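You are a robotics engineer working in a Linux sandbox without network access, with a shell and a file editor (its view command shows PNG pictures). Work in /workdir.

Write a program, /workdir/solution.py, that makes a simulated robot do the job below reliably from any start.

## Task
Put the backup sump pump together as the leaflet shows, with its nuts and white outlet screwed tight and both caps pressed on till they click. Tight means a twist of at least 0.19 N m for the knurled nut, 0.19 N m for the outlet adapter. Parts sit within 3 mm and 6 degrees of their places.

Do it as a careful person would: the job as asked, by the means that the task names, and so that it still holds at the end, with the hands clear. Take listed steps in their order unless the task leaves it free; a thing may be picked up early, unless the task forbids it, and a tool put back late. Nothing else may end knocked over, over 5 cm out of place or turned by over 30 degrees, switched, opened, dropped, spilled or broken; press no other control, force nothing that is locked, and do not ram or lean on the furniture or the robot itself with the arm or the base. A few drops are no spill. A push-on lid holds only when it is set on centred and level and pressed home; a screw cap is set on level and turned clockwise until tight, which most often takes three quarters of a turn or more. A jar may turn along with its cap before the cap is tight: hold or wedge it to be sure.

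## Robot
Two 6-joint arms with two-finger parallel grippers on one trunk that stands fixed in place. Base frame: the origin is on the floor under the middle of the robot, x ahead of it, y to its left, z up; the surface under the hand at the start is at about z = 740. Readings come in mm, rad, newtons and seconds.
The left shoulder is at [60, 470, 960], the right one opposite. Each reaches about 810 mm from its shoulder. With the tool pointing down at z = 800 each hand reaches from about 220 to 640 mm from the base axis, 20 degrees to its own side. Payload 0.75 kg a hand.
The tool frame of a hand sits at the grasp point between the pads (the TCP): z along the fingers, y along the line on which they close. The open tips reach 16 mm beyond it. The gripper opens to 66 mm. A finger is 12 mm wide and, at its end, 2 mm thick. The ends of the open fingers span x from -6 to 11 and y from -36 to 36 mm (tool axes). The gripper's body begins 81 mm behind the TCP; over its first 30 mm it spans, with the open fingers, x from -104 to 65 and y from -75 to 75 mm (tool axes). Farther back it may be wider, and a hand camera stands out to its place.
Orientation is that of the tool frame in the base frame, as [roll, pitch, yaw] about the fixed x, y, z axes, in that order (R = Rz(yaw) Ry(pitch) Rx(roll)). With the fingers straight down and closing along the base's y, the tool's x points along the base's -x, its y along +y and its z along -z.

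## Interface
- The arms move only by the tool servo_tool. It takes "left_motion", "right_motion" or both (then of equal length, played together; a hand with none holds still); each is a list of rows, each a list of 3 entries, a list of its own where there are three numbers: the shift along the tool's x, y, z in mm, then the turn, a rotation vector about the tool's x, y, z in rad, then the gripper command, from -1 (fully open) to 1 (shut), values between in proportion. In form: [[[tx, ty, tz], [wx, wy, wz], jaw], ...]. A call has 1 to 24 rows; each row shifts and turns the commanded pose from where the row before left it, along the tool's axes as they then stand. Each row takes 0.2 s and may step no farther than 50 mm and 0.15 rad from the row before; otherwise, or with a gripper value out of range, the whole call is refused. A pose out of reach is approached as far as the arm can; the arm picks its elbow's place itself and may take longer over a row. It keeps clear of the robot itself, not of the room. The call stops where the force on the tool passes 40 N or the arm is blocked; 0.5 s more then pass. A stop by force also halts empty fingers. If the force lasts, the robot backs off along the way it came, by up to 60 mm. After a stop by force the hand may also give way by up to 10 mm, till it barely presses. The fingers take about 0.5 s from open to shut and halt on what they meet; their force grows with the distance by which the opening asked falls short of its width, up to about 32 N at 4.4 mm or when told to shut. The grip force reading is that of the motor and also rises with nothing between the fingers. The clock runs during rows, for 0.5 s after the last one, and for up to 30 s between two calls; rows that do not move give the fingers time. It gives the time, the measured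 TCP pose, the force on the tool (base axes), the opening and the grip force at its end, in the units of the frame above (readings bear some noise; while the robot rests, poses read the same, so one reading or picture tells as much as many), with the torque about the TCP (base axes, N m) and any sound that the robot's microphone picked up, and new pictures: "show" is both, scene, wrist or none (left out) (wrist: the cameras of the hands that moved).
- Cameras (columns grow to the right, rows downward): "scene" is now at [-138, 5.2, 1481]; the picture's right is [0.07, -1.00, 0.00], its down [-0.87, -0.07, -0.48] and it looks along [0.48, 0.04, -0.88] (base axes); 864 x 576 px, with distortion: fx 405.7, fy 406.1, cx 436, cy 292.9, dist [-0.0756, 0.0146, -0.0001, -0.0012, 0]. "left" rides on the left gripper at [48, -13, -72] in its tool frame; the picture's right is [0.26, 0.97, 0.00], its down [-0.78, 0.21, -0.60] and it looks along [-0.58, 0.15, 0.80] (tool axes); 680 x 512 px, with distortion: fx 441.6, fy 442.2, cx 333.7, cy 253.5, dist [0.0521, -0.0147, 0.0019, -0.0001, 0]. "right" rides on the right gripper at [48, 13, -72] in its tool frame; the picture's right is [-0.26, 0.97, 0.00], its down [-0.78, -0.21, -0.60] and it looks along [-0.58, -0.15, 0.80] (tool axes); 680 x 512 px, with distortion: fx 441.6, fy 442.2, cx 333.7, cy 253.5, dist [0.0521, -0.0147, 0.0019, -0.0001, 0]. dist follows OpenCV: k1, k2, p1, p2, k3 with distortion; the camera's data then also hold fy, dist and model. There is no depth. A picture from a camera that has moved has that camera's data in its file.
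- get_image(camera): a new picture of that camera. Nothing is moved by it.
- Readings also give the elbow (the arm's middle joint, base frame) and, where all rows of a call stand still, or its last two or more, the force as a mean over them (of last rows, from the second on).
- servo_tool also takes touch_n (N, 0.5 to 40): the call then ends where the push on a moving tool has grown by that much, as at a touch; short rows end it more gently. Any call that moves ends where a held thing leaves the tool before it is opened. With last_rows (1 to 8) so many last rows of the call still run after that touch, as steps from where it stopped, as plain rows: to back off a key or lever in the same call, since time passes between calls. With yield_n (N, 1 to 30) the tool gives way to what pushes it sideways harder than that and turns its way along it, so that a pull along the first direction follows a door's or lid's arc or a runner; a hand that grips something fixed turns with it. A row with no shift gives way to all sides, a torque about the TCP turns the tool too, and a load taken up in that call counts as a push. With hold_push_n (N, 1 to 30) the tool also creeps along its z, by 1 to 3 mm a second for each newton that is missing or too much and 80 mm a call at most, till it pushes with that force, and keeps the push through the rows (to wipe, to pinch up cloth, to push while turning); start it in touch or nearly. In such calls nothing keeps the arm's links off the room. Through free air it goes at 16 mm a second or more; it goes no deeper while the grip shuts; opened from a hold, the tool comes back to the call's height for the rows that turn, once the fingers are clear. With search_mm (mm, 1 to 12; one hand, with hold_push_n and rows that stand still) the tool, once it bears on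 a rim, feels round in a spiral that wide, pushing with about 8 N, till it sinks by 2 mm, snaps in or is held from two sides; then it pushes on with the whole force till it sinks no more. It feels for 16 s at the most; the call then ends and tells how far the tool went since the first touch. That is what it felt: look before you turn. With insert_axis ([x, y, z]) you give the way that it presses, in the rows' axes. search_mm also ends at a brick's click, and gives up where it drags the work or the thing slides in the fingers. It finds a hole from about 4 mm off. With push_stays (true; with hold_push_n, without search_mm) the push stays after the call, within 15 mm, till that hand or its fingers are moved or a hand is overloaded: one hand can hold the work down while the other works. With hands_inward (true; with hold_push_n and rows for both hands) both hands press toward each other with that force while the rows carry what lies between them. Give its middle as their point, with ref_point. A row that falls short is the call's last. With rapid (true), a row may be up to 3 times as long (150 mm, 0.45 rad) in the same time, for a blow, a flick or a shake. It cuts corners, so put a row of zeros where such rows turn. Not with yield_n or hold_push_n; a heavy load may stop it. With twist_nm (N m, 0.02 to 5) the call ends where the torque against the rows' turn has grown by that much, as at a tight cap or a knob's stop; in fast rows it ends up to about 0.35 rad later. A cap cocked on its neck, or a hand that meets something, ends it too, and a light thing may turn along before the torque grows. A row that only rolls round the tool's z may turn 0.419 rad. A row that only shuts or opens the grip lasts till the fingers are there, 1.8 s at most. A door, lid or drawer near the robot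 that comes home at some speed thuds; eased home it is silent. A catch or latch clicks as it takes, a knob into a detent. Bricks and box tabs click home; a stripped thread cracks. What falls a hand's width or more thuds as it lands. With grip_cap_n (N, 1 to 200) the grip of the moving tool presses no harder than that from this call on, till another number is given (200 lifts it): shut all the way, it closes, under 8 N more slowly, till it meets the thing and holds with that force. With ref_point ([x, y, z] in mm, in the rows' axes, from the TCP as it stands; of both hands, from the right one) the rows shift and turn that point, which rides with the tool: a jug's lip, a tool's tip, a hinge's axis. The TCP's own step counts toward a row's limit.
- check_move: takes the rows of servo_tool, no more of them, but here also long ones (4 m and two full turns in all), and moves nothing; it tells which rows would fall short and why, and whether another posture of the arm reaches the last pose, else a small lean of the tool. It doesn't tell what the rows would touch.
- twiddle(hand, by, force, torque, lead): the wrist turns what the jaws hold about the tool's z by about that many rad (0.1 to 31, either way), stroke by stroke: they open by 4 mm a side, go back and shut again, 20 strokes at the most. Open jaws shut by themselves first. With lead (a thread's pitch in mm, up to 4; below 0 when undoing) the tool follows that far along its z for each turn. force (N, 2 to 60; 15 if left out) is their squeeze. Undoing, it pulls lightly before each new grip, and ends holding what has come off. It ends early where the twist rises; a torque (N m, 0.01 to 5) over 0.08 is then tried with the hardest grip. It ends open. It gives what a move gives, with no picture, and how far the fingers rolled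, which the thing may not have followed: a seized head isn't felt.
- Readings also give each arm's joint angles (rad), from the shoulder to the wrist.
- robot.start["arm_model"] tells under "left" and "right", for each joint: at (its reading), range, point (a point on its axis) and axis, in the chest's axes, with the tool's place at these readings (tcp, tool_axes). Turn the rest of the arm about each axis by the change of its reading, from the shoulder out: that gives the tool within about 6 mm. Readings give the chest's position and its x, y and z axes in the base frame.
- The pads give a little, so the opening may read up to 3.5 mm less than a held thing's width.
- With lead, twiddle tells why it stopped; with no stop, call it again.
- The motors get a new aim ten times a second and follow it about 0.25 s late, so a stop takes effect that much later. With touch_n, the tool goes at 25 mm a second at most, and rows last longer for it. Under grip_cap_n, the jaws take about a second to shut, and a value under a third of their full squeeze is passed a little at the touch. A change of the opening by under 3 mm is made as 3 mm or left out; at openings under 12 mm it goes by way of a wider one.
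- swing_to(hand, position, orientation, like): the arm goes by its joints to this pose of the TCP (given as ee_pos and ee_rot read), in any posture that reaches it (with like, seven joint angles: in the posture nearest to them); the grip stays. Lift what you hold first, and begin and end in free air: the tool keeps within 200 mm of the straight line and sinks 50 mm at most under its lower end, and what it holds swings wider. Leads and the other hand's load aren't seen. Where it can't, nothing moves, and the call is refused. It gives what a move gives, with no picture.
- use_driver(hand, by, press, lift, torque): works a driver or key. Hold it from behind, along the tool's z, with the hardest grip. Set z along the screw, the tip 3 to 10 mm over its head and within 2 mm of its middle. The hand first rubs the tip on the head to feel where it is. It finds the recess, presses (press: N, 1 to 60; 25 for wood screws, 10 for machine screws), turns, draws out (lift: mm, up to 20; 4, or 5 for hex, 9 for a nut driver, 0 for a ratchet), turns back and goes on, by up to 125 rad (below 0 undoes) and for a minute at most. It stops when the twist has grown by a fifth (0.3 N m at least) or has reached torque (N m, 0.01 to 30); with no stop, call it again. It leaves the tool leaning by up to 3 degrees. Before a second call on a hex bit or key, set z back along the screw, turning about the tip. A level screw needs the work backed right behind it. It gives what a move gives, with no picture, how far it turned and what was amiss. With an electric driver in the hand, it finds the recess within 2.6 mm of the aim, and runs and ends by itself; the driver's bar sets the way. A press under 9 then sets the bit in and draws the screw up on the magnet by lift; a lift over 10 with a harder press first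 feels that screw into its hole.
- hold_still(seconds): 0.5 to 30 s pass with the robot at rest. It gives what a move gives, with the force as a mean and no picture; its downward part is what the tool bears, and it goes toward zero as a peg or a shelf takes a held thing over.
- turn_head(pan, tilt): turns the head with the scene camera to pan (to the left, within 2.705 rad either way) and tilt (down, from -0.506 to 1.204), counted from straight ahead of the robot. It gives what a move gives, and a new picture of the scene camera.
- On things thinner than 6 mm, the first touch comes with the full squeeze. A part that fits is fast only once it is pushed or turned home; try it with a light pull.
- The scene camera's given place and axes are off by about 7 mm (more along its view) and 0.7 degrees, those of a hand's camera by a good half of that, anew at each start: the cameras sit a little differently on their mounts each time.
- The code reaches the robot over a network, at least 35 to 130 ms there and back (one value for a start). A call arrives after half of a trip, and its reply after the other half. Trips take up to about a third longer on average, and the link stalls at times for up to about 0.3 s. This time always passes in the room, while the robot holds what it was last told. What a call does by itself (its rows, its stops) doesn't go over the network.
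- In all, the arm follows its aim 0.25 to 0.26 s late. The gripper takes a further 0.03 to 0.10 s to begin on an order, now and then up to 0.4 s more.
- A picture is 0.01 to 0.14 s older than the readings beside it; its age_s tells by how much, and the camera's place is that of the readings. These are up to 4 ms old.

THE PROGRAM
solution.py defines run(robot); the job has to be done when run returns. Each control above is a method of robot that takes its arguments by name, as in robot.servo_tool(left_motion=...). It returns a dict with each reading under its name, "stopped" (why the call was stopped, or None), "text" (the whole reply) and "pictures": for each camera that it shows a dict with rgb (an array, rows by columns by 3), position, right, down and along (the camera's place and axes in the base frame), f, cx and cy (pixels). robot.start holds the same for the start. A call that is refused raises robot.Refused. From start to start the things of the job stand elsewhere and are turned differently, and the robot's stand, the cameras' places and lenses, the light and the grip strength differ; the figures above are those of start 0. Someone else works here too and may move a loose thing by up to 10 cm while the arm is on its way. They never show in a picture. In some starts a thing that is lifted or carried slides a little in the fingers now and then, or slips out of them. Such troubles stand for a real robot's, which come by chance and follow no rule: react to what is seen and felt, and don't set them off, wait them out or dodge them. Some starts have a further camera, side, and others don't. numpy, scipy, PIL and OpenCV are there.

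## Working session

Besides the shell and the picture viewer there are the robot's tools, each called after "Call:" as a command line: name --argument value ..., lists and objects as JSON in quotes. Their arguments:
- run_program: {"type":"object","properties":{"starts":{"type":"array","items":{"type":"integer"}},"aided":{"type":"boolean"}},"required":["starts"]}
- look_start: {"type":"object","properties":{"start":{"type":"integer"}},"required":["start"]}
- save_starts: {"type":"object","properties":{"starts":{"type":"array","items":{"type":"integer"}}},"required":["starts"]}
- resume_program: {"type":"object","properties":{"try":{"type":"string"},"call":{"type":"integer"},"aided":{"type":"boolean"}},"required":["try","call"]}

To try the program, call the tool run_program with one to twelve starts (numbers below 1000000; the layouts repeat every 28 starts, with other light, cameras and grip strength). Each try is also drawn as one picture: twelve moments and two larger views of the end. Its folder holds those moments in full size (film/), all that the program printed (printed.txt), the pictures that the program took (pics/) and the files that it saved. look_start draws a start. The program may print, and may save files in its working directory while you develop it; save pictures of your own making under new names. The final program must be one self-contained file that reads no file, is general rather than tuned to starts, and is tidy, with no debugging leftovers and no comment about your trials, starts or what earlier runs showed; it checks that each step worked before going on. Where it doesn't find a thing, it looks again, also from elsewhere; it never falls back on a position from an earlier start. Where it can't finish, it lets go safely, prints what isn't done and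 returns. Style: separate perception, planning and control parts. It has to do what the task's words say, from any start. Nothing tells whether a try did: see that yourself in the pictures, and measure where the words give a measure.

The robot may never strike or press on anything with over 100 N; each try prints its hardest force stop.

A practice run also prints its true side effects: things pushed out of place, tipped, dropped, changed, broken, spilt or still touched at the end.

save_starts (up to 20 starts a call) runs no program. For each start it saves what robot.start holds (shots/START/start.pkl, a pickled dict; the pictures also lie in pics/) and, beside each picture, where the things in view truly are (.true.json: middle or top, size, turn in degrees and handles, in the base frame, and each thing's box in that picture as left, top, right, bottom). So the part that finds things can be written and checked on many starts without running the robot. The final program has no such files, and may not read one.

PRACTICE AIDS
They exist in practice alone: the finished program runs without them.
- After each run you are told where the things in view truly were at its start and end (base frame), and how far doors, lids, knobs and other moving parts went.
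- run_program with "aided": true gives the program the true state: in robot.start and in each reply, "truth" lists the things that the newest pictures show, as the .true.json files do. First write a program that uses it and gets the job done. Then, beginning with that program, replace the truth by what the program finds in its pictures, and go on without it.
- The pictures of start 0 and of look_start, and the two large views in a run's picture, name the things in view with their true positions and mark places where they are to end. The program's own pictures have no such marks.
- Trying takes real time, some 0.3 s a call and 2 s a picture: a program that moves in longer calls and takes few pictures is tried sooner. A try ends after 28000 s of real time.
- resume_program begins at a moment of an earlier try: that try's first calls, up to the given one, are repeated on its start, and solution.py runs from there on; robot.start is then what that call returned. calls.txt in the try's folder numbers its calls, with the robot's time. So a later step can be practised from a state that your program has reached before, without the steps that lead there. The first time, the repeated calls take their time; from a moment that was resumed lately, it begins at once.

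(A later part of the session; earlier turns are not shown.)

```bash
cd /workdir/dev; cat src/60_control.py src/70_skills.py
```

```text
# ======================================================================================
# Control: the arms
# ======================================================================================

class Drive:
    """Aims an arm's soft joints past their sag and their friction, and learns both as it goes."""
    STIFFNESS = np.array([43, 265, 227, 10.4, 37, 10.4])
    SAG, SAG_PER_TORQUE = np.radians([(0, -0.48, -0.1, 0, 0.14, 0), (0, 0.12, 0, 0.9, 0.5, 0)])
    SLACK, SLACK_PER_TORQUE = np.radians([(0.11, 0, 0.39, 0.15, 0.19, 0.13), (0, 0.1, 0, 0, 0, 0)])

    def __init__(self):
        self.aim, self.opening = None, OPEN
        self.way, self.learnt = np.ones(6), np.zeros((2, 6))

    def lag(self, joints, way):
        """How far the joints rest from their aim after they have moved this way."""
        torques = gravity_torques(joints)
        slack = self.SLACK + self.SLACK_PER_TORQUE * np.abs(torques)
        return self.SAG + self.SAG_PER_TORQUE * torques - way * slack + np.where(way > 0, *self.learnt)

    def at_ease(self, joints):
        """The aim at which the joints stay where they are and push on nothing."""
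        return joints - (self.lag(joints, 1) + self.lag(joints, -1)) / 2

    def aims_for(self, start, path):
        ways, turning_point = [], start
        for joints in path:
            moves = np.abs(joints - turning_point) > np.radians(0.07)
            self.way = np.where(moves, np.sign(joints - turning_point), self.way)
            turning_point = np.where(moves, joints, turning_point)
            ways.append(self.way)
        return path - self.lag(path, np.array(ways))

    def bias_for(self, joints, force):
        """How far past their rest the joints are to be aimed for the fingertips to push with a force."""
        return force @ tip_motion(joints)[:3] / 1000 / self.STIFFNESS

    def learn(self, before, joints):
        surprise = np.clip(joints - self.aim - self.lag(joints, self.way), -0.02, 0.02)
        slid = (joints - before) * self.way > np.radians(0.1)
        surprise *= np.where(slid | (surprise * self.way < 0), 0.7, 0)
        self.learnt += surprise * np.where([self.way > 0, self.way < 0], 1, 0.6)

    def row(self, step=np.zeros(6)):
        return [step[:3].tolist(), step[3:].tolist(), float(np.clip(1 - 2 * self.opening / OPEN, -1, 1))]

    def rows_to(self, aims, pace):
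        """Rows of the servo tool through these aims, with more put in where a step would be too long."""
        rows = []
        for aim in aims:
            for count in itertools.count(1):
                poses = link_frames(np.linspace(self.aim, aim, count + 1))[6]
                steps = np.array([to_twist(step) for step in inverse(poses[:-1]) @ poses[1:]])
                if norm(steps[:, :3]).max() < 49 * pace and norm(steps[:, 3:]).max() < 0.147 * pace:
                    break
            rows += map(self.row, steps)
            self.aim = aim
        return rows


class Rig:
    """The robot. Every reply goes into the world's estimate."""

    def __init__(self, robot, world):
        self.robot, self.world = robot, world
        self.drives = {hand: Drive() for hand in SIDE}
        self.stop, self.clicks = '', 0
        self.read(robot.start)

    def read(self, reply):
        self.reply = reply
        self.clicks += 'click' in reply['text']
        hear(reply)  # dev
        for hand in SIDE:
            tool = shift(np.array(reply[hand + '_ee_pos']) - SHOULDER[hand])
            tool[:3, :3] = Rotation.from_euler('xyz', reply[hand + '_ee_rot']).as_matrix()
            self.world.moved(hand, joints_for(tool), reply[hand + '_gripper_width'])

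    def anchor(self, hand):
        """Make the robot's aim a known one, where the arm now is."""
        drive, joints = self.drives[hand], self.world.arms[hand].joints
        drive.aim = drive.at_ease(joints)
        tool = shift(SHOULDER[hand]) @ link_frames(drive.aim)[6]
        try:
            self.read(self.robot.swing_to(hand=hand, position=tool[:3, 3].tolist(), like=list(self.reply[hand + '_joint angles']),
                                          orientation=Rotation.from_matrix(tool[:3, :3]).as_euler('xyz').tolist()))
            note('  anchor', self.reply['stopped'], np.degrees(self.world.arms[hand].joints - joints), 'F', self.reply[hand + '_ft_force'], 'M', self.reply[hand + '_moment'])
        except self.robot.Refused as refusal:
            note('REFUSED', refusal)
            drive.aim = joints

    def play(self, hand, aims=(), opening=None, still=0, show=False, **options):
        """Set the fingers to an opening, if one is given, and send the hand through the aims. False if it was stopped."""
        drive, rows = self.drives[hand], []
        if opening is not None:
            drive.opening = opening
            rows.append(drive.row())
        rows += drive.rows_to(aims, 3 if options.get('rapid') else 1) + [drive.row()] * still
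        for first in range(0, len(rows), 24):
            shown = {'show': 'wrist'} if show and first + 24 >= len(rows) else {}
            self.read(self.robot.servo_tool(**{hand + '_motion': rows[first:first + 24]}, **shown, **options))
            self.stop = self.reply['stopped'] or ''
            if self.stop or 'short' in self.reply['text'] or 'out of reach' in self.reply['text']:
                self.last = self.reply  # dev
                note('  stop', self.stop[:110] or self.reply['text'].split('\n')[-3:], 'F', self.reply[hand + '_ft_force'], 'M', self.reply[hand + '_moment'])
                self.anchor(hand)
                return False
        return True

    def follow(self, hand, path, free=True, **options):
        """Lead the joints along a path of readings. Only a free move tells about the sag and the friction."""
        drive, arm = self.drives[hand], self.world.arms[hand]
        before = arm.joints if len(path) < 4 else path[-4]
        done = self.play(hand, drive.aims_for(arm.joints, path), **options)
        if done and free:
            drive.learn(before, arm.joints)
        return done

    def glide(self, hand, tool, step=12.0, **options):
        """Move the tool straight to a pose, or as near as it reaches, by this many mm a row."""
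        arm = self.world.arms[hand]
        return self.follow(hand, arm.readings_for(between(arm.tool(), within_reach(arm, tool), step))[0], **options)

    def ease(self, hand, **options):
        """Stop pushing."""
        drive = self.drives[hand]
        self.play(hand, np.linspace(drive.aim, drive.at_ease(self.world.arms[hand].joints), 4)[1:], **options)

    def picture(self, hand):
        """The picture of the last reply, or a new one."""
        data = self.reply.get('pictures', {}).pop(hand, None) or self.robot.get_image(camera=hand)['pictures'][hand]
        return Picture(data)


# ======================================================================================
# Control: looking and handling
# ======================================================================================

class Setback(Exception):
    """A step did not go as planned. The place, if one is given, has to be looked at anew."""

    def __init__(self, message, place=None):
        super().__init__(message)
        self.place = place


class Scout:
    """Moves the hands about and keeps the world's estimate true to their pictures."""

    def __init__(self, robot):
        self.world = World(['housing', 'rack'] + [seat.name for seat in SEATS])
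        self.housing, self.arms = self.world['housing'], self.world.arms
        self.rig, self.bench = Rig(robot, self.world), Bench()

    def space(self, *but, other=None):
        return Space(self.world, self.bench, but, other=other)

    def held(self, hand):
        return next((thing for thing in self.world.known() if thing.carrier is self.arms[hand]), None)

    def travel(self, hand, tool, show=False):
        arm, thing = self.arms[hand], self.held(hand)
        spheres = hand_spheres(hand, max(arm.width, self.rig.drives[hand].opening))
        if thing:
            spheres = np.vstack([spheres, part_spheres(thing.shape, thing.local)])
        path = plan_path(self.space(other=OTHER[hand]), arm, within_reach(arm, tool), spheres)
        if not self.rig.follow(hand, path, still=2 * show, show=show):
            raise Setback(f'the {hand} arm was stopped on its way', arm.tool()[:3, 3])

    def rise(self, hand, height, **options):
        return self.rig.glide(hand, lift(height) @ self.arms[hand].tool(), **options)

    def park(self, hand):
        place = np.array([250, 370 * SIDE[hand], 1040])
        if norm(self.arms[hand].tool()[:3, 3] - place) > 40:
            self.travel(hand, shift(place) @ pointing(bearing(place - SHOULDER[hand]), 0))

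    def make_way(self, hand):
        self.park(OTHER[hand])

    def settle(self, hand, goal, point, tolerance):
        """Nudge the tool till a point that rides on it is where the goal has it."""
        for _ in range(4):
            miss = spot(self.arms[hand].tool(), point) - spot(goal, point)
            note('  settle', miss)
            if norm(miss * (1, 1, 0.4)) < tolerance:
                break
            self.rig.glide(hand, goal)

    def look(self, hand, *wanted):
        """Refine the estimate by a new picture. Returns the wanted things that it does not bear out."""
        picture = self.world.develop(hand, self.rig.picture(hand))
        mark(self, hand, picture)
        seen = self.world.observe(hand, picture, wanted)
        unseen = [thing for thing in wanted if thing not in seen and not self.world.regain(hand, picture, thing)]
        snap(self, hand, picture, seen, [thing for thing in wanted if thing not in seen and thing not in unseen])
        return unseen

    def expect(self, hand, *wanted):
        for thing in self.look(hand, *wanted):
            raise Setback(f'the {thing.name} is not seen where it should be', thing.place)

    def study(self, hand, picture, least=0.0):
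        """Go over a picture for what has gone from its place and for what is still to be found."""
        world = self.world
        mark(self, hand, picture)
        seen = world.observe(hand, world.develop(hand, picture))
        for thing in world.known():
            if thing.misses >= 2 and thing.carrier is None and not (thing.name == 'rack' and world['rod'].carrier):
                note('lost', thing.name)
                world.lose(thing)
        seen += find_missing(world, hand, picture, least)
        if world['motor'] in seen and world['motor'].carrier is None:
            turn_motor_by_pins(world, hand, picture, world['motor'])
        snap(self, hand, picture, seen)

    def survey(self):
        """Learn how the cameras sit and how the arms err, and find the bench top and all the parts."""
        shots = []
        for hand in SIDE:
            self.rig.anchor(hand)
            self.park(hand)
        for hand, arm in self.arms.items():
            pictures = []
            for (x, y), *way in FIRST_VIEWS:
                self.travel(hand, viewing(hand, np.array([x, y * SIDE[hand], TABLE]), *way), show=True)
                pictures.append(self.rig.picture(hand))
                shots.append((hand, arm.joints, pictures[-1]))
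            arm.mount, arm.window = fit_mount(hand, pictures[:4]), pictures[-1]
            self.park(hand)
        for least in (15, 0):
            for hand, joints, picture in shots:
                self.world.moved(hand, joints, OPEN)
                self.study(hand, picture, least)
                if not least:
                    self.bench.add(self.world, hand, picture)
        self.rig.read(self.rig.reply)
        self.bench.update(self.world)
        self.search(least=3)

    def search(self, near=None, least=0):
        """Look from new places, at least that often, till all things are found."""
        last = None
        for count in range(24):
            missing = [thing.name for thing in self.world.things if thing.local is None]
            if not missing and count >= least:
                return
            interest = self.bench.interest(near)
            views = {hand: best_view(self.space(), hand, arm.window, interest) for hand, arm in self.arms.items()
                     if not self.held(hand)}
            last = hand = max(views, key=lambda hand: views[hand][0] * (1.4 if hand == last else 1))
            note('search', missing, hand, views[hand][0], views[hand][1][:3, 3])
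            self.make_way(hand)
            self.rig.drives[hand].opening = OPEN
            self.travel(hand, views[hand][1], show=True)
            picture = self.rig.picture(hand)
            self.study(hand, picture)
            self.bench.add(self.world, hand, picture)
            self.bench.update(self.world)
        raise Setback('not found: ' + ', '.join(missing))


class Handler(Scout):
    """Picks parts up, sets them down, passes them from hand to hand, and drags the housing."""

    def reach_for(self, hand, thing, hold):
        """Bring the open fingers round a part along their own line, looking on the way."""
        above = thing.shape.height - spot(hold, PAD_TIP)[2]
        above = min(above, 28) if thing.name == 'housing' else above
        self.rig.drives[hand].opening = GRIPS[thing.name].opening
        self.travel(hand, thing.pose @ hold @ lift(-above - 45), show=True)
        for back, step in ((above + 8, 12), (0, 7)):
            self.expect(hand, thing)
            if not self.rig.glide(hand, thing.pose @ hold @ lift(-back), step, still=1, show=True):
                raise Setback(f'the fingers met something on their way to the {thing.name}', thing.place)
        self.look(hand, thing)
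        self.settle(hand, thing.pose @ hold, PAD_TIP, 1.3)

    def pinch(self, hand, thing):
        grip = GRIPS[thing.name]
        self.rig.play(hand, opening=0)
        note('  shut', thing.name, self.arms[hand].width, self.rig.reply[hand + '_finger_force'])
        if not grip.fits(self.arms[hand].width):
            self.rig.play(hand, opening=grip.opening)
            raise Setback(f'the fingers did not get the {thing.name}', thing.place)

    def take(self, hand, thing, hold):
        """Shut the fingers on a part, which they centre between them."""
        self.reach_for(hand, thing, hold)
        self.pinch(hand, thing)
        tool = self.arms[hand].tool()
        aside = (inverse(tool) @ thing.pose @ hold)[1, 3]
        self.world.put(thing, shift(-aside * tool[:3, 1]) @ thing.pose, spread_of(1.0, 1.0, 0.025, 0.025), self.arms[hand])

    def check_hold(self, hand, thing, *others):
        """Look at a held part, which may have slid in the fingers or out of them."""
        if not GRIPS[thing.name].fits(self.arms[hand].width):
            raise Setback(f'the {thing.name} is not in the hand', thing.place)
        self.world.let_slide(thing)
        self.expect(hand, thing, *others)

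    def pick(self, hand, thing, hold):
        self.make_way(hand)
        self.take(hand, thing, hold)
        self.rise(hand, 40, step=10, still=1, show=True)
        self.check_hold(hand, thing)
        note('  in hand', to_twist(thing.local @ hold) * (1, 1, 1, 57, 57, 57))

    def let_go(self, hand, thing, pose, covariance, carrier=None):
        """Open the fingers, take the part as left at a pose, and rise to look at it."""
        above = thing.shape.height - spot(inverse(thing.local), PAD_TIP)[2]
        self.rig.play(hand, opening=GRIPS[thing.name].width + 9)
        self.world.put(thing, pose, covariance, carrier)
        self.rise(hand, above + 12, still=1, show=True)
        self.expect(hand, thing)

    def set_down(self, hand, thing, site):
        spin = best_spin(self.space(), hand, thing, site, 40)
        if spin is None:
            raise Setback(f'the {thing.name} cannot be set down as it is held')
        self.travel(hand, site @ lift(35) @ spin @ inverse(thing.local), show=True)
        self.check_hold(hand, thing)
        self.rig.glide(hand, site @ lift(-1.5) @ spin @ inverse(thing.local), 6, free=False)
        pose = shift((*thing.place[:2], TABLE)) @ turn(Z, bearing(thing.pose[:3, 0]))
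        self.let_go(hand, thing, pose, spread_of(2.0, 0.3, 0.003, 0.03))

    def hand_over(self, giver, thing, to_go):
        """Pass a part to the other hand in the air."""
        taker = OTHER[giver]
        cost, pose, hold = plan_meeting(self.space(), thing, giver, inverse(thing.local), to_go)
        note('  meeting', cost, pose is not None and (pose[:3, 3], np.degrees(tilt_of(pose)), np.degrees(np.pi - tilt_of(hold))))
        if np.isinf(cost):
            raise Setback(f'the {thing.name} cannot be passed on as it is held')
        self.travel(giver, pose @ inverse(thing.local), show=True)
        self.check_hold(giver, thing)
        self.take(taker, thing, hold)
        self.rig.play(giver, opening=GRIPS[thing.name].width + 12)
        self.rig.glide(giver, self.arms[giver].tool() @ lift(-65))
        self.park(giver)
        self.check_hold(taker, thing)
        note('  in hand', to_twist(thing.local @ hold) * (1, 1, 1, 57, 57, 57))

    def tug(self, hand, direction):
        """Draw the pinched housing a little way, by the wrist and the waist alone: the other joints' friction would stop the call."""
        rig, arm, drive = self.rig, self.arms[hand], self.rig.drives[hand]
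        joints, start = arm.joints, spot(arm.tool(), PAD_TIP)
        motion, used, stroke = tip_motion(joints), [0, 3, 4, 5], np.zeros(6)
        demands = np.array([motion[0], motion[1], motion[5], heading(joints[0]) @ motion[3:]])
        stroke[used] = np.linalg.solve(demands[:, used], np.r_[40 * direction[:2], 0, 0])
        force = np.where(stroke == 0, *[drive.bias_for(joints, pull * direction + 9 * UP) for pull in (4, 9)])
        rig.play(hand, [drive.at_ease(joints) + gone * stroke + share * force
                        for gone, share in ((0, 0.4), (0, 0.8), (0.2, 1), (0.4, 1), (0.6, 1), (0.8, 1), (1, 1))], still=1)
        rig.ease(hand)
        gone = (spot(arm.tool(), PAD_TIP) - start) * (1, 1, 0)
        rig.play(hand, opening=GRIPS['housing'].opening, show=True)
        self.world.put(self.housing, shift(gone) @ self.housing.pose, spread_of(5, 0.3, 0.003, 0.08))
        self.expect(hand, self.housing)
        note('  tug', hand, np.degrees(bearing(direction)), 'gone', gone, 'now', self.housing.place, np.degrees(bearing(self.housing.pose[:3, 0])))

    def draw_near(self):
        """Drag the housing to where the hands can work on it, moving aside the parts that are in its way."""
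        at_wall, hold = None, None
        for _ in range(30):
            tugs, blockers = plan_drag(self.world, self.bench)
            note('drag plan', [(hand[0], int(np.degrees(bearing(direction)))) for hand, direction, _ in tugs], [thing.name for thing in blockers])
            hand, direction, _ = tugs[0] if tugs and not blockers else (None,) * 3
            last, hold = hold, hand and plan_tug(self.space(), hand, direction, hold if hand == at_wall else None)
            if at_wall and (hand != at_wall or hold is None or norm(spot(hold, PAD_TIP) - spot(last, PAD_TIP)) > 25
                            or hold[:3, 1] @ last[:3, 1] < 0.9):
                self.rise(at_wall, 45)
                at_wall = None
            if blockers:
                leg = plan_clearing(self.world, self.bench, blockers[0], tugs)
                if np.isinf(leg.cost):
                    raise Setback(f"the {blockers[0].name} cannot be taken out of the housing's way")
                self.pick(leg.hand, blockers[0], leg.hold)
                self.set_down(leg.hand, blockers[0], leg.site)
                continue
            if hold is None:
                return
            if at_wall:
                self.rig.glide(hand, self.housing.pose @ hold, 7, still=1)
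            else:
                self.make_way(hand)
                self.reach_for(hand, self.housing, hold)
            at_wall = hand
            self.pinch(hand, self.housing)
            self.tug(hand, direction)
        raise Setback('the housing does not come within reach')
```

```bash
cd /workdir/dev; cat src/80_job.py; cat devlib.py; cat y1.py; cat y2.py; cat build.py; cat lg
```

```text
# ======================================================================================
# Control: putting the pump together
# ======================================================================================

STROKE_TWIST, PROOF_TWIST = 0.25, 0.32


class Fitter(Handler):
    """Seats the parts, screws them tight and presses them on."""

    def site(self, seat):
        return self.world[seat.base].pose @ shift(seat.place)

    def offset(self, thing, seat):
        """Where a part's foot is, seen from its seat."""
        return spot(inverse(self.site(seat)), thing.place)

    def fetch(self, thing, seat):
        """Get a part into a hand that can bring it to its seat. Returns that hand."""
        leg = None
        for _ in range(8):
            space, goal, rise = self.space(), self.site(seat) @ lift(seat.release), seat.entry + 25 - seat.release
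            if not thing.in_hand:
                leg = plan_route(space, thing, goal, rise)
                if np.isinf(leg.cost):
                    raise Setback(f'no way is found to bring the {thing.name} to its place', thing.place)
                self.pick(leg.hand, thing, leg.hold)
                continue
            hand = thing.carrier.hand
            if leg and leg.to == 'bench':
                self.set_down(hand, thing, leg.site)
            elif (not leg or leg.to == 'goal') and best_spin(space, hand, thing, goal, rise) is not None:
                return hand
            elif thing.name in IN_RACK or leg and leg.to == 'hand':
                self.hand_over(hand, thing, delivery_costs(space, thing, goal, rise))
            else:
                self.set_aside(hand, thing)
            leg = None
        raise Setback(f'the {thing.name} does not get nearer to its place')

    def set_aside(self, hand, thing):
        """Put a held part down on the nearest free spot."""
        space = self.space()
        for site in free_spots(space, thing, lambda points: norm(points - thing.place), 20):
            site = site @ turn(Z, bearing(thing.pose[:3, 0]))
            if best_spin(space, hand, thing, site, 40) is not None:
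                return self.set_down(hand, thing, site)
        raise Setback(f'there is no room to put the {thing.name} down')

    def insert(self, hand, thing, seat):
        """Bring a held part down into its seat and leave it there."""
        rig, base = self.rig, self.world[seat.base]
        spin = best_spin(self.space(), hand, thing, self.site(seat) @ lift(seat.release), seat.entry + 25 - seat.release)

        def goal(height):
            return self.site(seat) @ lift(height) @ spin @ inverse(thing.local)

        def lower(height, step):
            rig.glide(hand, goal(height), step, free=False, still=1, show=True)
            self.world.let_slide(thing)
            self.check_hold(hand, thing)
            note('  lowered', height, to_twist(inverse(self.site(seat) @ spin) @ thing.pose) * (1, 1, 1, 57, 57, 57), rig.reply[hand + '_ft_force'])
            tell(self, thing.name, seat.base)
            return self.offset(thing, seat)[2]

        self.make_way(hand)
        self.travel(hand, goal(seat.entry + 35), show=True)
        self.check_hold(hand, thing, self.housing)
        for _ in range(5):
            for height in (14, 4):
                rig.glide(hand, goal(seat.entry + height), 8, still=1, show=True)
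                self.check_hold(hand, thing)
                note('  at', to_twist(inverse(self.site(seat) @ spin) @ thing.pose) * (1, 1, 1, 57, 57, 57))
            self.settle(hand, goal(seat.entry + 3), thing.local[:3, 3], 0.7)
            height = lower(max(seat.entry - 9, seat.release - 2), 4)
            if height < max(seat.entry - 3.5, seat.release + 1):
                break
        else:
            raise Setback(f'the {thing.name} does not go in', thing.place)
        if seat.entry - 9 > seat.release - 2:
            height = lower(seat.release - 2, 6)
        if seat.clicks or height > seat.release + 1.5 and not seat.pitch:
            self.press(hand, thing, seat)
        height = self.offset(thing, seat)[2] if seat.pitch else 0
        self.let_go(hand, thing, self.site(seat) @ lift(height) @ spin, spread_of(0.5, 3.0, 0.02, 0.02), base)
        note('  rests', to_twist(inverse(self.site(seat) @ spin) @ thing.pose) * (1, 1, 1, 57, 57, 57))
        tell(self, thing.name, seat.base)

    def press(self, hand, thing, seat):
        """Push a held part down harder and harder, till it clicks or is home."""
        rig, arm, drive = self.rig, self.arms[hand], self.rig.drives[hand]
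        aim, joints, clicks = drive.aim, arm.joints, rig.clicks
        for force in range(4, 41, 4):
            done = rig.play(hand, [aim + drive.bias_for(joints, -push * UP) for push in (force - 2, force)], still=1)
            note('  press', force, 'F', rig.reply[hand + '_ft_force'], 'foot', self.offset(thing, seat), 'w', arm.width, 'clicks', rig.clicks - clicks)
            if not done or rig.clicks > clicks or not seat.clicks and force >= 16:
                break
        if done:
            rig.play(hand, np.linspace(drive.aim, aim, 4)[1:])

    def screw(self, thing, seat):
        """Turn a part down its thread stroke by stroke, till it withstands the proof twist."""
        rig, grip = self.rig, GRIPS[thing.name]
        _, hand, holds = plan_stroke(self.space(thing), thing.name, self.site(seat) @ lift(2))
        if hand is None:
            raise Setback(f'the fingers have no room to turn the {thing.name}')
        note('  strokes', hand, len(holds), np.degrees(np.pi - tilt_of(holds[0])))
        arm, sweep = self.arms[hand], STROKE_STEP * (len(holds) - 1)

        def height():
            return np.clip(self.offset(thing, seat)[2], 0, seat.entry)

        def path(first, last, step):
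            """Joint readings between two angles of the stroke."""
            angles = np.linspace(first, last, int(np.ceil(abs(last - first) / step)) + 1)
            return arm.readings_for(self.site(seat) @ lift(height()) @ turn(Z, -angles) @ holds[0])[0]

        def reached():
            return np.clip(sweep / 2 - wrap(bearing((inverse(self.site(seat)) @ arm.tool() @ inverse(holds[0]))[:3, 0]) + sweep / 2), 0, sweep)

        self.make_way(hand)
        rig.drives[hand].opening = grip.width + 8
        self.travel(hand, self.site(seat) @ lift(height() + 30) @ holds[0], show=True)
        self.expect(hand, thing)
        rig.glide(hand, self.site(seat) @ lift(height()) @ holds[0], 6, still=1, show=True)
        self.expect(hand, thing)
        brisk, stops, idle = 0.42 if tilt_of(holds[0]) > 3.1 else 0.2, 0, 0.0
        for count in range(60):
            start, fast = height(), height() > 1.2 * seat.pitch and not stops
            end, step = (min(sweep, 0.7), 0.035) if stops else (sweep, brisk if fast else 0.14)
            rig.follow(hand, path(0, end, step), free=False, opening=0, rapid=fast, twist_nm=PROOF_TWIST if stops else STROKE_TWIST)
            stop, angle = rig.stop, reached()
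            note('  stroke', count, 'h', start, 'angle', np.degrees(angle), 'w', arm.width, 'M', rig.reply[hand + '_moment'], 'F', rig.reply[hand + '_ft_force'], 'off', spot(inverse(self.site(seat)) @ arm.tool(), (1.5, 0, 16 - grip.depth)))
            if not grip.fits(arm.width) or stop and 'torque' not in stop:
                raise Setback(f'the fingers lost the {thing.name} while turning it', thing.place)
            stops += bool(stop)
            drop = min(start, seat.pitch * angle / (2 * np.pi))
            thing.local = lift(-drop) @ thing.local
            self.world.loosen(thing, spread_of(0.02, 0.15 + drop, 0.002, 0))
            looking = count % 4 == 3 or bool(stop)
            if stops == 2:
                rig.play(hand, opening=grip.width + 8, show=True)
            else:
                rig.follow(hand, path(angle, 0, brisk), opening=grip.width + 8, rapid=True, show=looking)
            if looking:
                self.expect(hand, thing)
                tell(self, thing.name, 'motor')
            if stops == 2:
                break
        self.rise(hand, 35)
        if stops < 2 or height() > 1.5:
            raise Setback(f'the {thing.name} does not screw down tight', thing.place)


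class Job(Fitter):
    """Goes through the leaflet step by step, and picks up again after a setback."""

    def __init__(self, robot):
        super().__init__(robot)
        self.parts = {}

    def part_for(self, index):
        """The part for a seat: of like parts, the one that is easiest to bring there."""
        if index not in self.parts:
            seat, space = SEATS[index], self.space()
            spare = [thing for thing in self.world.things if thing.name == seat.name and thing not in self.parts.values()]
            goal, rise = self.site(seat) @ lift(seat.release), seat.entry + 25 - seat.release
            self.parts[index] = spare[0] if len(spare) == 1 else min(spare, key=lambda thing: plan_route(space, thing, goal, rise).cost)
        return self.parts[index]

    def is_home(self, thing, seat):
        offset = self.offset(thing, seat)
        return (thing.carrier is self.world[seat.base] and norm(offset[:2]) < 2.5
                and offset[2] < (seat.release + 3 if seat.pitch else 2.2))

    def fit(self, index):
        seat, thing = SEATS[index], self.part_for(index)
        note('=====', seat.name)
        if not self.is_home(thing, seat):
            self.insert(self.fetch(thing, seat), thing, seat)
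        if not self.is_home(thing, seat):
            raise Setback(f'the {thing.name} is not home', thing.place)
        if seat.pitch:
            self.screw(thing, seat)

    def recover(self, setback):
        """Find out what the hands hold, get them clear, and look anew at the place of a setback."""
        for hand, arm in self.arms.items():
            thing = self.held(hand)
            if thing and not GRIPS[thing.name].fits(arm.width):
                self.world.lose(thing)
            if not self.held(hand) and self.rig.drives[hand].opening == 0:
                self.rig.play(hand, opening=arm.width + 10)
            if arm.tool()[2, 3] < TABLE + 220:
                self.rise(hand, 60)
        if setback.place is not None:
            self.bench.searched[:] = 0
            self.search(np.r_[setback.place[:2], TABLE], least=2)

    def persist(self, step, *arguments):
        setback = None
        for _ in range(5):
            try:
                if setback:
                    self.recover(setback)
                return step(*arguments)
            except Setback as newest:
                note('SETBACK', newest)
                setback = newest
        raise setback

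    def assemble(self):
        self.persist(self.survey)
        self.persist(self.draw_near)
        for index in range(len(SEATS)):
            self.persist(self.fit, index)


def run(robot):
    Job(robot).assemble()
"""Development helpers, put in front of a dev script."""
import sys,pickle,time,os,json,re; sys.path.insert(0,'/workdir/dev')
from dog import guard
from lay import things as true_things
np.set_printoptions(precision=1,suppress=True,linewidth=200,legacy='1.25')
SHORT={'pump housing':'housing','impeller shaft':'shaft','impeller':'impeller','seal ring':'ring','pump motor':'motor','check poppet':'poppet','riser pipe':'riser','float rod':'rod','float bumper':'bumper','float':'float','knurled nut':'nut','terminal cap':'cap','outlet adapter':'adapter','float stop':'stop'}
DEV={'n':0,'log':None,'w':None,'t0':time.time()}
def note(*a):
    if DEV['log'] is None: DEV['log']=open('log.txt','w')
    w=DEV['w'];c=w.rig.reply.get('clock',0) if w else 0
    print('%6.1f'%c,*(['[real %d]'%(time.time()-DEV['t0'])] if str(a[0]).startswith(('==','CHECK')) else []),*[round(x,2) if isinstance(x,float) else x for x in a],file=DEV['log'],flush=True)
def true_pose(t):
    n=SHORT[t['name']];off={'housing':(6,0),'motor':(0,10.2)}.get(n,(0,0));M=shift(t['centre'])@turn(Z,np.radians(t['yaw']))@shift((-off[0],-off[1],-SHAPES[n].height/2))
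    if t['tilt']==0: M[2,3]=t['foot_top_z'][0]
    return M
def hear(r):
    for l in r['text'].split('\n'):
        if re.search('sound|click|thud|crack|heard',l): note('  HEARD',l[:150])
def snap(w,hand,pic,seen,regained=()):
    DEV['n']+=1;os.makedirs('ov',exist_ok=True)
    im=np.ascontiguousarray((255*(pic.rgb[...,::-1]/255.)**.75).astype(np.uint8));sc=w.world.scene(hand);kn=w.world.known()
    for k,(sh,M) in enumerate(sc):
        if M[2,3]<-50: continue
        try: uv=visible_edges(pic,sh,M,[])[1]
        except Exception: continue
        for p in uv[::2]: cv2.circle(im,tuple(np.rint(p*4).astype(int)),3,(0,255,0) if kn[k] in seen else (255,255,0) if kn[k] in regained else (0,0,255),-1,cv2.LINE_AA,2)
    cv2.putText(im,'%d %s %.0f'%(DEV['n'],hand,w.rig.reply['clock']),(5,22),0,.7,(0,255,255),2)
    cv2.imwrite('ov/%03d.jpg'%DEV['n'],im)
    if regained: note('  REGAINED',*[t.name for t in regained])
    note('    pic',DEV['n'],hand,'seen',*[t.name for t in seen],'| miss',*[f'{t.name}{t.misses}' for t in kn if t.misses])
def tell(w,*names):
    T=w.rig.reply.get('truth') or []
    H=[t for t in T if t['name']=='pump housing'];B=inverse(true_pose(H[0])) if H else np.eye(4)
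    for t in T:
        if SHORT.get(t['name']) in names and (not H or norm((B@true_pose(t))[:2,3])<140): note('   TRUE',t['name'],'in housing' if H else 'base',(B@true_pose(t))[:3,3],'foot',t['foot_top_z'],'tilt',t['tilt'],'yaw',t['yaw'])
def layout_of(robot):
    c=[t['centre'] for t in robot.start['truth']]
    return max(range(28),key=lambda s:sum(t['centre'] in c for t in true_things(s)))
def dump_world(W):
    idx=lambda c: None if c is None else c.hand if isinstance(c,ArmModel) else W.things.index(c)
    return dict(cov=W.covariance.copy(),arms={h:{k:v for k,v in a.__dict__.items() if k!='window'} for h,a in W.arms.items()},
                things=[dict({k:v for k,v in t.__dict__.items() if k not in('shape','carrier')},carrier=idx(t.carrier)) for t in W.things])
def load_world(W,d):
    W.covariance=d['cov'].copy()
    for h,a in W.arms.items(): a.__dict__.update(d['arms'][h]);a.errors=a.errors.copy()
    for t,e in zip(W.things,d['things']):
        t.__dict__.update(e);c=e['carrier'];t.carrier=None if c is None else W.arms[c] if isinstance(c,str) else W.things[c]
def mark(w,hand,pic):
    os.makedirs('ov',exist_ok=True)
    pickle.dump((hand,dict(pic.data,rgb=cv2.imencode('.png',np.ascontiguousarray(pic.data['rgb']))[1]),dump_world(w.world),w.rig.reply.get('truth')),open('ov/%03d.pkl'%(DEV['n']+1),'wb'))
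def key_of(r): return '%.1f_%.0f_%.0f'%(r['clock'],r['left_ee_pos'][1]*10,r['right_ee_pos'][1]*10)
def checkpoint(w,label,**extra):
    """Takes a hold_still call as a point to resume from."""
    w.rig.read(w.rig.robot.hold_still(seconds=0.5));os.makedirs('/workdir/dev/ck',exist_ok=True)
    plain={k:v for k,v in w.__dict__.items() if isinstance(v,(int,float,str,np.ndarray,tuple,set))}
    pickle.dump(dict(world=dump_world(w.world),bench=w.bench.__dict__,drives={h:d.__dict__ for h,d in w.rig.drives.items()},plain=plain,extra=extra,parts={k:w.world.things.index(t) for k,t in w.parts.items()},
                     windows={h:dict(a.window.data) for h,a in w.arms.items()},calls=w.rig.robot.count()+DEV.get('calls',0)),open('/workdir/dev/ck/%s.pkl'%key_of(w.rig.reply),'wb'))
    note('CHECKPOINT',label,'call',w.rig.robot.count()+DEV.get('calls',0),key_of(w.rig.reply))
def restore(w,key):
    key=min((f[:-4] for f in os.listdir('/workdir/dev/ck')),key=lambda k:norm((np.array(k.split('_'),float)-np.array(key.split('_'),float))*(100,1,1)))
    d=pickle.load(open('/workdir/dev/ck/%s.pkl'%key,'rb'));load_world(w.world,d['world']);w.bench.__dict__.update(d['bench']);w.__dict__.update(d['plain']);DEV['calls']=d['calls']
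    w.parts={k:w.world.things[i] for k,i in d['parts'].items()}
    for h in SIDE:
        w.rig.drives[h].__dict__.update(d['drives'][h]);a=w.arms[h];a.window=Picture(d['windows'][h]);a.window.hide_fingers(a.mount,OPEN)
    return d['extra']
def begin(robot,cls=None):
    w=DEV['w']=(cls or Job)(robot)
    if robot.start['clock']>0: return w,restore(w,key_of(robot.start))
    w.persist(w.survey);checkpoint(w,'survey');return w,{}
def compare(w,s):
    T=[t for t in true_things(s) if t['name'] in SHORT]
    for th in w.world.known():
        if th.name!='rack': M=min((true_pose(t) for t in T if SHORT[t['name']]==th.name),key=lambda M:norm(M[:3,3]-th.place));note('  est-true',th.name,th.place-M[:3,3],'' if th.shape.round else np.degrees(wrap(bearing(th.pose[:3,0])-bearing(M[:3,0]))))

def say(w,r,hand):
    note('  reply',r['stopped'],'|',' / '.join(l for l in r['text'].split('\n') if not l.startswith(('left_','right_','chest','clock','head'))),'F',r[hand+'_ft_force'],'M',r[hand+'_moment'],'w',r[hand+'_gripper_width'],'q',np.degrees(w.arms[hand].joints))
def run(robot):
    robot=guard(robot,total=3300)
    w,extra=begin(robot)
    try:
        if 'k' not in extra: w.persist(w.draw_near);checkpoint(w,'drag',k=0)
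        for k in range(extra.get('k',0),len(SEATS)):
            w.persist(w.fit,k);checkpoint(w,SEATS[k].name,k=k+1)
    except Setback as e: note('GIVEN UP',e);print('given up',e)
    for h in SIDE: w.park(h)
    note('== end')
def run(robot):
    robot=guard(robot,total=1500)
    w,extra=begin(robot);rig=w.rig;m=w.world['motor'];seat=SEATS[3]
    leg=plan_route(w.space(),m,w.site(seat),57);hand=leg.hand;arm=w.arms[hand];d=rig.drives[hand]
    def log(t): note(t,'lag',np.degrees(d.aim-arm.joints),'q',np.degrees(arm.joints),'tool',arm.tool()[:3,3],'F',rig.reply[hand+'_ft_force'])
    w.pick(hand,m,leg.hold);t0=arm.tool();log('picked')
    u=heading(bearing(SHOULDER[hand]-t0[:3,3]))
    for base,name in ((t0,'here'),(shift(-45*u)@t0,'far'),(shift(100*u)@t0,'near')):
        for step in (7,11,16,25):
            rig.glide(hand,lift(70)@base,6,free=False);
            ok=rig.glide(hand,lift(150)@base,step,free=False);log('%s up %d %s'%(name,step,ok))
            if not ok: break
    base=lift(110)@shift(-45*u)@t0
    for step in (7,12,20,30):
        rig.glide(hand,base,6,free=False)
        ok=rig.glide(hand,shift(120*u)@base,step,free=False);log('in %d %s'%(step,ok))
        if not ok: break
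    for step in (7,12,20,30):
        rig.glide(hand,shift(120*u)@base,6,free=False)
        ok=rig.glide(hand,base,step,free=False);log('out %d %s'%(step,ok))
        if not ok: break
"""python build.py [devscript|-]: joins src/*.py. With a dev script, that and devlib are appended to ../solution.py; '-' writes the final file."""
import sys,glob,re
txt=''.join(open(f).read() for f in sorted(glob.glob('/workdir/dev/src/*.py')))
open('/workdir/dev/core.py','w').write(txt+'\n\ndef note(*a): pass\ndef snap(*a): pass\ndef mark(*a): pass\ndef tell(*a): pass\ndef hear(*a): pass\n')
if len(sys.argv)>1:
    if sys.argv[1]=='-': txt=''.join(l for l in txt.splitlines(True) if not re.match(r'\s*(note|snap|tell|mark)\(',l) and not l.rstrip().endswith('# dev'))
    else: txt+='\n\n'+open('/workdir/dev/devlib.py').read()+'\n\n'+open(sys.argv[1]).read()
    open('/workdir/solution.py','w').write(txt)
#!/bin/bash
# lg [run] : log without the per-fit lines
d=$(ls -d /workdir/runs/${1:-}* | tail -1); grep -v -E '^ *[0-9.]* {7,}' $d/log.txt | cut -c1-${W:-230}
```

```bash
cd /workdir; ls runs | tail -20; ls runs/032_start3; W=220 dev/lg 032_start3 | grep -v -E ' pic |settle|  at ' | sed -n '/CHECKPOINT motor/,$p' | head -120
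```

```text
018_start3
019_start3
020_start3
021_start3
022_start3
023_start0
024_start20
024_start21
025_start21
026_start21
027_start21
028_start21
029_start21
030_start21
031_start21
032_start0
032_start3
033_start0
034_start0
035_start0
calls.txt
film
film.png
log.txt
ov
pics
printed.txt
solution.py
 343.1 [real 284] CHECKPOINT motor call 123 343.1_828_-3693
 343.1 leg nut left goal 0.17 goal [0.2 2.4] lean 0.0
 343.1 leg nut right bench 5.17 goal [0.2 2.4] lean 0.0
 343.1 leg nut left goal 0.44 goal [0.2 2.4] lean 0.0
 343.1 [real 284] ===== nut
 343.1 leg nut left goal 0.17 goal [0.2 2.4] lean 0.0
 353.9   shut nut 23.8 28.9
 355.8   in hand [-1.4  0.1 -0.  -0.   1.1 -0.3]
 367.1   lowered 4 [ 1.7 -0.5 10.6  0.2 -0.2  0.2] [-2.4, 2.6, 8.5]
 367.1    TRUE pump housing in housing [0. 0. 0.] foot [740.0, 824.0] tilt 0 yaw -94.0
 367.1    TRUE knurled nut in housing [ 0.5 64.8 83.7] foot [823.0, 841.0] tilt 2 yaw -120.0
 372.7   lowered 4 [ 0.8 -0.6  9.9  0.1 -0.1 -0.2] [0.7, 0.2, 8.4]
 372.7    TRUE pump housing in housing [0. 0. 0.] foot [740.0, 824.0] tilt 0 yaw -94.0
 372.7    TRUE knurled nut in housing [ 0.5 63.8 83.7] foot [822.0, 841.0] tilt 2 yaw -120.0
 379.5   lowered 4 [ 0.3 -0.3  4.9 -0.4 -0.6  0.2] [4.1, -3.1, 8.0]
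 379.5    TRUE pump housing in housing [0. 0. 0.] foot [740.0, 824.0] tilt 0 yaw -94.0
 379.5    TRUE knurled nut in housing [-0.5 63.7 78. ] foot [818.0, 835.0] tilt 0 yaw -119.0
 382.0   rests [-0.2 -0.1  5.6 -0.1 -0.7  0. ]
 382.0    TRUE pump housing in housing [0. 0. 0.] foot [740.0, 824.0] tilt 0 yaw -94.0
 382.0    TRUE knurled nut in housing [-0.5 63.7 78. ] foot [818.0, 835.0] tilt 0 yaw -119.0
 382.0   strokes left 29 0.0
 395.8   stroke 0 h 5.25 angle 139.45 w 23.8 M [-0.07, 0.04, 0.04] F [-6.1, 5.8, 3.4] off [-0.2  0.2 19.3]
 401.0   stroke 1 h 4.86 angle 139.66 w 23.8 M [0.03, 0.26, 0.04] F [-1.4, 1.1, 4.4] off [-0.5  0.  16.8]
 405.9   stroke 2 h 4.47 angle 139.39 w 23.3 M [-0.13, 0.12, 0.02] F [-2.1, 2.2, 3.6] off [-0.2 -0.  16.1]
 410.7   stroke 3 h 4.08 angle 139.45 w 23.8 M [0.16, 0.2, 0.03] F [5.1, -3.7, 6.9] off [ 0.   0.3 14.5]
 413.2    TRUE pump motor in housing [-0.7 -0.6 52. ] foot [792.0, 865.0] tilt 0 yaw -94.0
 413.2    TRUE knurled nut in housing [-0.5 63.7 76. ] foot [816.0, 833.0] tilt 0 yaw 42.0
 416.0   stroke 4 h 4.12 angle 139.44 w 23.5 M [-0.09, -0.11, 0.08] F [-9.8, 8.6, 1.5] off [-1.3 -0.4 15.3]
 421.6   stroke 5 h 3.73 angle 139.79 w 23.5 M [-0.01, -0.08, 0.04] F [-4.4, 4.6, 2.7] off [-0.3  0.  14.7]
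 427.1   stroke 6 h 3.34 angle 139.58 w 24.0 M [-0.24, -0.02, 0.09] F [-3.9, 3.7, 4.2] off [ 0.6  0.3 14.6]
 432.7   stroke 7 h 2.95 angle 139.37 w 23.3 M [-0.04, -0.03, 0.06] F [-4.7, 5.0, 5.1] off [-1.7 -0.5 14.1]
 435.1    TRUE pump motor in housing [-0.7 -0.6 52. ] foot [792.0, 865.0] tilt 0 yaw -94.0
 435.1    TRUE knurled nut in housing [-0.5 63.7 75. ] foot [815.0, 832.0] tilt 0 yaw -152.0
 439.1   stroke 8 h 3.85 angle 139.5 w 23.5 M [-0.18, -0.15, 0.04] F [1.7, -1.8, -7.4] off [-1.  -0.3 13.9]
 443.7   stroke 9 h 3.46 angle 139.42 w 24.0 M [0.06, -0.13, 0.01] F [-4.7, 5.0, 3.4] off [-1.3 -0.4 14.7]
 449.2   stroke 10 h 3.07 angle 139.73 w 23.3 M [-0.06, 0.0, 0.03] F [-3.9, 3.4, 4.1] off [-0.7 -0.2 14.3]
 453.8   stroke 11 h 2.68 angle 139.78 w 23.8 M [-0.08, -0.26, 0.0] F [-4.0, 3.8, 4.0] off [-0.2  0.1 13.5]
 456.2    TRUE pump motor in housing [-0.7 -0.6 52. ] foot [792.0, 865.0] tilt 0 yaw -94.0
 456.2    TRUE knurled nut in housing [-0.5 63.7 73. ] foot [813.0, 830.0] tilt 0 yaw 10.0
 460.6   stroke 12 h 2.43 angle 139.79 w 23.8 M [0.1, -0.14, 0.02] F [8.6, -6.7, -0.7] off [-1.   0.1 13.5]
 465.4   stroke 13 h 2.04 angle 139.52 w 23.3 M [0.07, 0.22, 0.06] F [-0.2, -0.1, 5.3] off [-0.5 -0.1 13.5]
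 471.3   stroke 14 h 1.66 angle 139.61 w 23.8 M [-0.06, -0.13, 0.05] F [-0.7, 0.5, 3.6] off [-0.1  0.2 11.9]
 476.1   stroke 15 h 1.27 angle 138.36 w 23.3 M [0.03, -0.14, 0.22] F [-3.2, 3.2, 4.0] off [ 0.   0.1 12.9]
 478.3    TRUE pump motor in housing [-0.8  0.4 53.5] foot [791.0, 868.0] tilt 2 yaw -94.0
 478.3    TRUE knurled nut in housing [-0.5 63.7 72. ] foot [812.0, 829.0] tilt 0 yaw -177.0
 481.9   stop stopped in row 8 (left hand): the torque grew by the amount asked; the commanded pose is now the measured one F [-9.9, 8.5, -0.4] M [-0.13, -0.15, -0.03]
 482.6   stroke 16 h 1.23 angle 107.72 w 23.5 M [0.28, 0.08, 0.05] F [13.0, -12.2, 0.5] off [-0.7 -0.1 12.1]
 485.1    TRUE pump motor in housing [-0.8  0.4 52.5] foot [791.0, 868.0] tilt 1 yaw -94.0
 485.1    TRUE knurled nut in housing [-0.5 63.7 72. ] foot [812.0, 829.0] tilt 0 yaw 157.0
 491.8   stroke 17 h 1.12 angle 39.44 w 23.8 M [0.06, 0.03, 0.11] F [-1.6, 1.4, 3.2] off [-1.5  0.8 12.2]
 498.6   stroke 18 h 1.01 angle 38.67 w 23.5 M [-0.17, -0.09, 0.28] F [-11.7, 9.6, 2.4] off [ 1.  -2.5 12.8]
 507.2   stroke 19 h 0.9 angle 39.32 w 23.1 M [-0.18, -0.21, 0.17] F [-11.2, 9.8, 1.5] off [ 0.3 -1.7 10.7]
 508.9    TRUE pump motor in housing [-0.8  1.4 54.5] foot [791.0, 871.0] tilt 3 yaw -94.0
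 508.9    TRUE knurled nut in housing [-0.5 63.7 72. ] foot [812.0, 829.0] tilt 0 yaw 131.0
 516.4   stroke 20 h 1.19 angle 39.81 w 23.8 M [-0.18, -0.19, 0.15] F [-11.1, 10.2, 1.1] off [-0.1 -1.  10.7]
 523.2   stroke 21 h 1.08 angle 38.9 w 23.5 M [0.05, -0.08, 0.27] F [1.4, 0.5, 8.0] off [ 1.2 -2.4 12.9]
 532.4   stroke 22 h 0.97 angle 39.52 w 23.1 M [0.02, -0.01, 0.22] F [-3.3, 5.2, 6.1] off [ 0.9 -2.7 11.9]
 539.4   stroke 23 h 0.86 angle 39.43 w 22.4 M [-0.23, -0.13, 0.25] F [-15.5, 14.3, 3.7] off [ 3.1 -6.5 10.5]
 541.0    TRUE pump motor in housing [ 0.2  1.4 54.5] foot [790.0, 872.0] tilt 4 yaw -94.0
 541.0    TRUE knurled nut in housing [ 0.5 63.8 71. ] foot [811.0, 829.0] tilt 0 yaw 92.0
 546.5   stroke 24 h 1.15 angle 39.81 w 22.0 M [-0.15, -0.23, 0.17] F [-13.4, 12.4, 2.8] off [ 2.7 -5.9 11.2]
 554.1   stroke 25 h 1.04 angle 39.79 w 22.2 M [-0.08, -0.02, 0.21] F [-5.1, 4.5, 5.9] off [ 3.5 -6.9 11.9]
 561.7   stroke 26 h 0.93 angle 39.5 w 22.0 M [0.03, -0.16, 0.21] F [-1.8, 3.5, 8.2] off [ 3.3 -6.5 12.1]
 569.2   stroke 27 h 0.82 angle 40.55 w 22.4 M [0.02, -0.15, 0.05] F [-6.9, 8.4, 7.8] off [ 2.6 -5.7 12.5]
 570.9    TRUE pump motor in housing [ 0.2  0.4 53.5] foot [791.0, 870.0] tilt 3 yaw -94.0
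 570.9    TRUE knurled nut in housing [ 0.5 63.8 71. ] foot [811.0, 828.0] tilt 0 yaw 49.0
 578.8   stroke 28 h 0.0 angle 40.14 w 22.2 M [0.07, -0.16, 0.22] F [-2.0, 4.0, 7.9] off [ 3.8 -7.  10.5]
 586.4   stroke 29 h 0.0 angle 39.79 w 23.1 M [0.22, 0.13, 0.15] F [6.7, -4.0, 6.6] off [ 1.6 -3.6 10.1]
 593.4   stroke 30 h 0.0 angle 39.77 w 23.1 M [-0.01, -0.2, 0.14] F [-9.0, 10.5, 3.2] off [ 1.5 -3.8 12.3]
 600.2   stroke 31 h 0.0 angle 39.36 w 23.1 M [0.0, -0.04, 0.19] F [-5.8, 8.1, 6.1] off [ 2.4 -4.8 10.9]
 602.0    TRUE pump motor in housing [ 0.2  1.4 55.5] foot [790.0, 874.0] tilt 5 yaw -94.0
 602.0    TRUE knurled nut in housing [ 0.5 63.8 71. ] foot [811.0, 828.0] tilt 0 yaw 35.0
 607.5   stroke 32 h 0.0 angle 39.89 w 22.4 M [-0.13, -0.12, 0.13] F [-13.0, 14.9, 4.0] off [ 2.7 -6.1  9.7]
 614.1   stroke 33 h 0.0 angle 40.06 w 23.1 M [-0.16, -0.09, 0.08] F [-12.6, 14.0, 3.1] off [ 2.1 -4.7  8.8]
 620.9   stroke 34 h 0.0 angle 40.27 w 20.0 M [0.06, -0.07, 0.05] F [-16.8, 19.3, 9.9] off [  5.5 -10.1  11.3]
 626.5   stop stopped in row 12 (left hand): the torque grew by the amount asked; the commanded pose is now the measured one F [2.5, -1.6, 1.7] M [0.24, 0.13, 0.04]
 627.3   stroke 35 h 0.0 angle 16.9 w 20.7 M [0.26, 0.79, -0.17] F [18.2, -8.4, 2.6] off [ 8.6 -6.2 12.5]
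 628.3    TRUE pump motor in housing [ 0.3 -0.6 52.5] foot [791.0, 867.0] tilt 1 yaw -94.0
 628.3    TRUE knurled nut in housing [ 0.5 63.8 71. ] foot [811.0, 828.0] tilt 0 yaw 24.0
 630.9 [real 765] CHECKPOINT nut call 226 630.9_532_-3698
 630.9 leg nut right bench 5.02 goal [0.  2.4] lean 0.0
 630.9 leg nut left goal 0.3 goal [0.  2.4] lean 0.0
 630.9 [real 765] ===== nut
 630.9 leg nut left goal 0.3 goal [0.  2.4] lean 0.0
 643.5   REGAINED nut
 648.2   shut nut 16.7 28.9
 649.2 SETBACK the fingers did not get the nut
 651.0 search [] right 76.73 [249.7 -55.2 937.5]
 665.5 search [] right 24.86 [356.6 -30.7 904.2]
 671.4 [real 791] ===== nut
 671.4 leg nut left goal 0.27 goal [0.  2.4] lean 0.0
 686.7 SETBACK the nut is not seen where it should be
 689.0 search [] right 76.26 [249.7 -55.2 937.5]
 702.8 search [] right 24.87 [356.6 -30.7 904.2]
 708.7 [real 811] ===== nut
 708.7 leg nut left goal 0.27 goal [0.  2.4] lean 0.0
 724.0 SETBACK the nut is not seen where it should be
 726.9 search [] right 78.69 [249.7 -55.2 937.5]
 740.7 search [] right 24.55 [356.6 -30.7 904.2]
 746.7 [real 833] ===== nut
 746.7 leg nut left goal 0.28 goal [0.  2.4] lean 0.0
 762.0 SETBACK the nut is not seen where it should be
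 765.0 search [] right 78.03 [249.7 -55.2 937.5]
 778.8 search [] right 24.71 [356.6 -30.7 904.2]
 784.7 [real 856] ===== nut
 784.7 leg nut left goal 0.28 goal [0.  2.4] lean 0.0
 801.1 SETBACK the nut is not seen where it should be
 801.1 GIVEN UP the nut is not seen where it should be
 809.5 [real 869] == end
```

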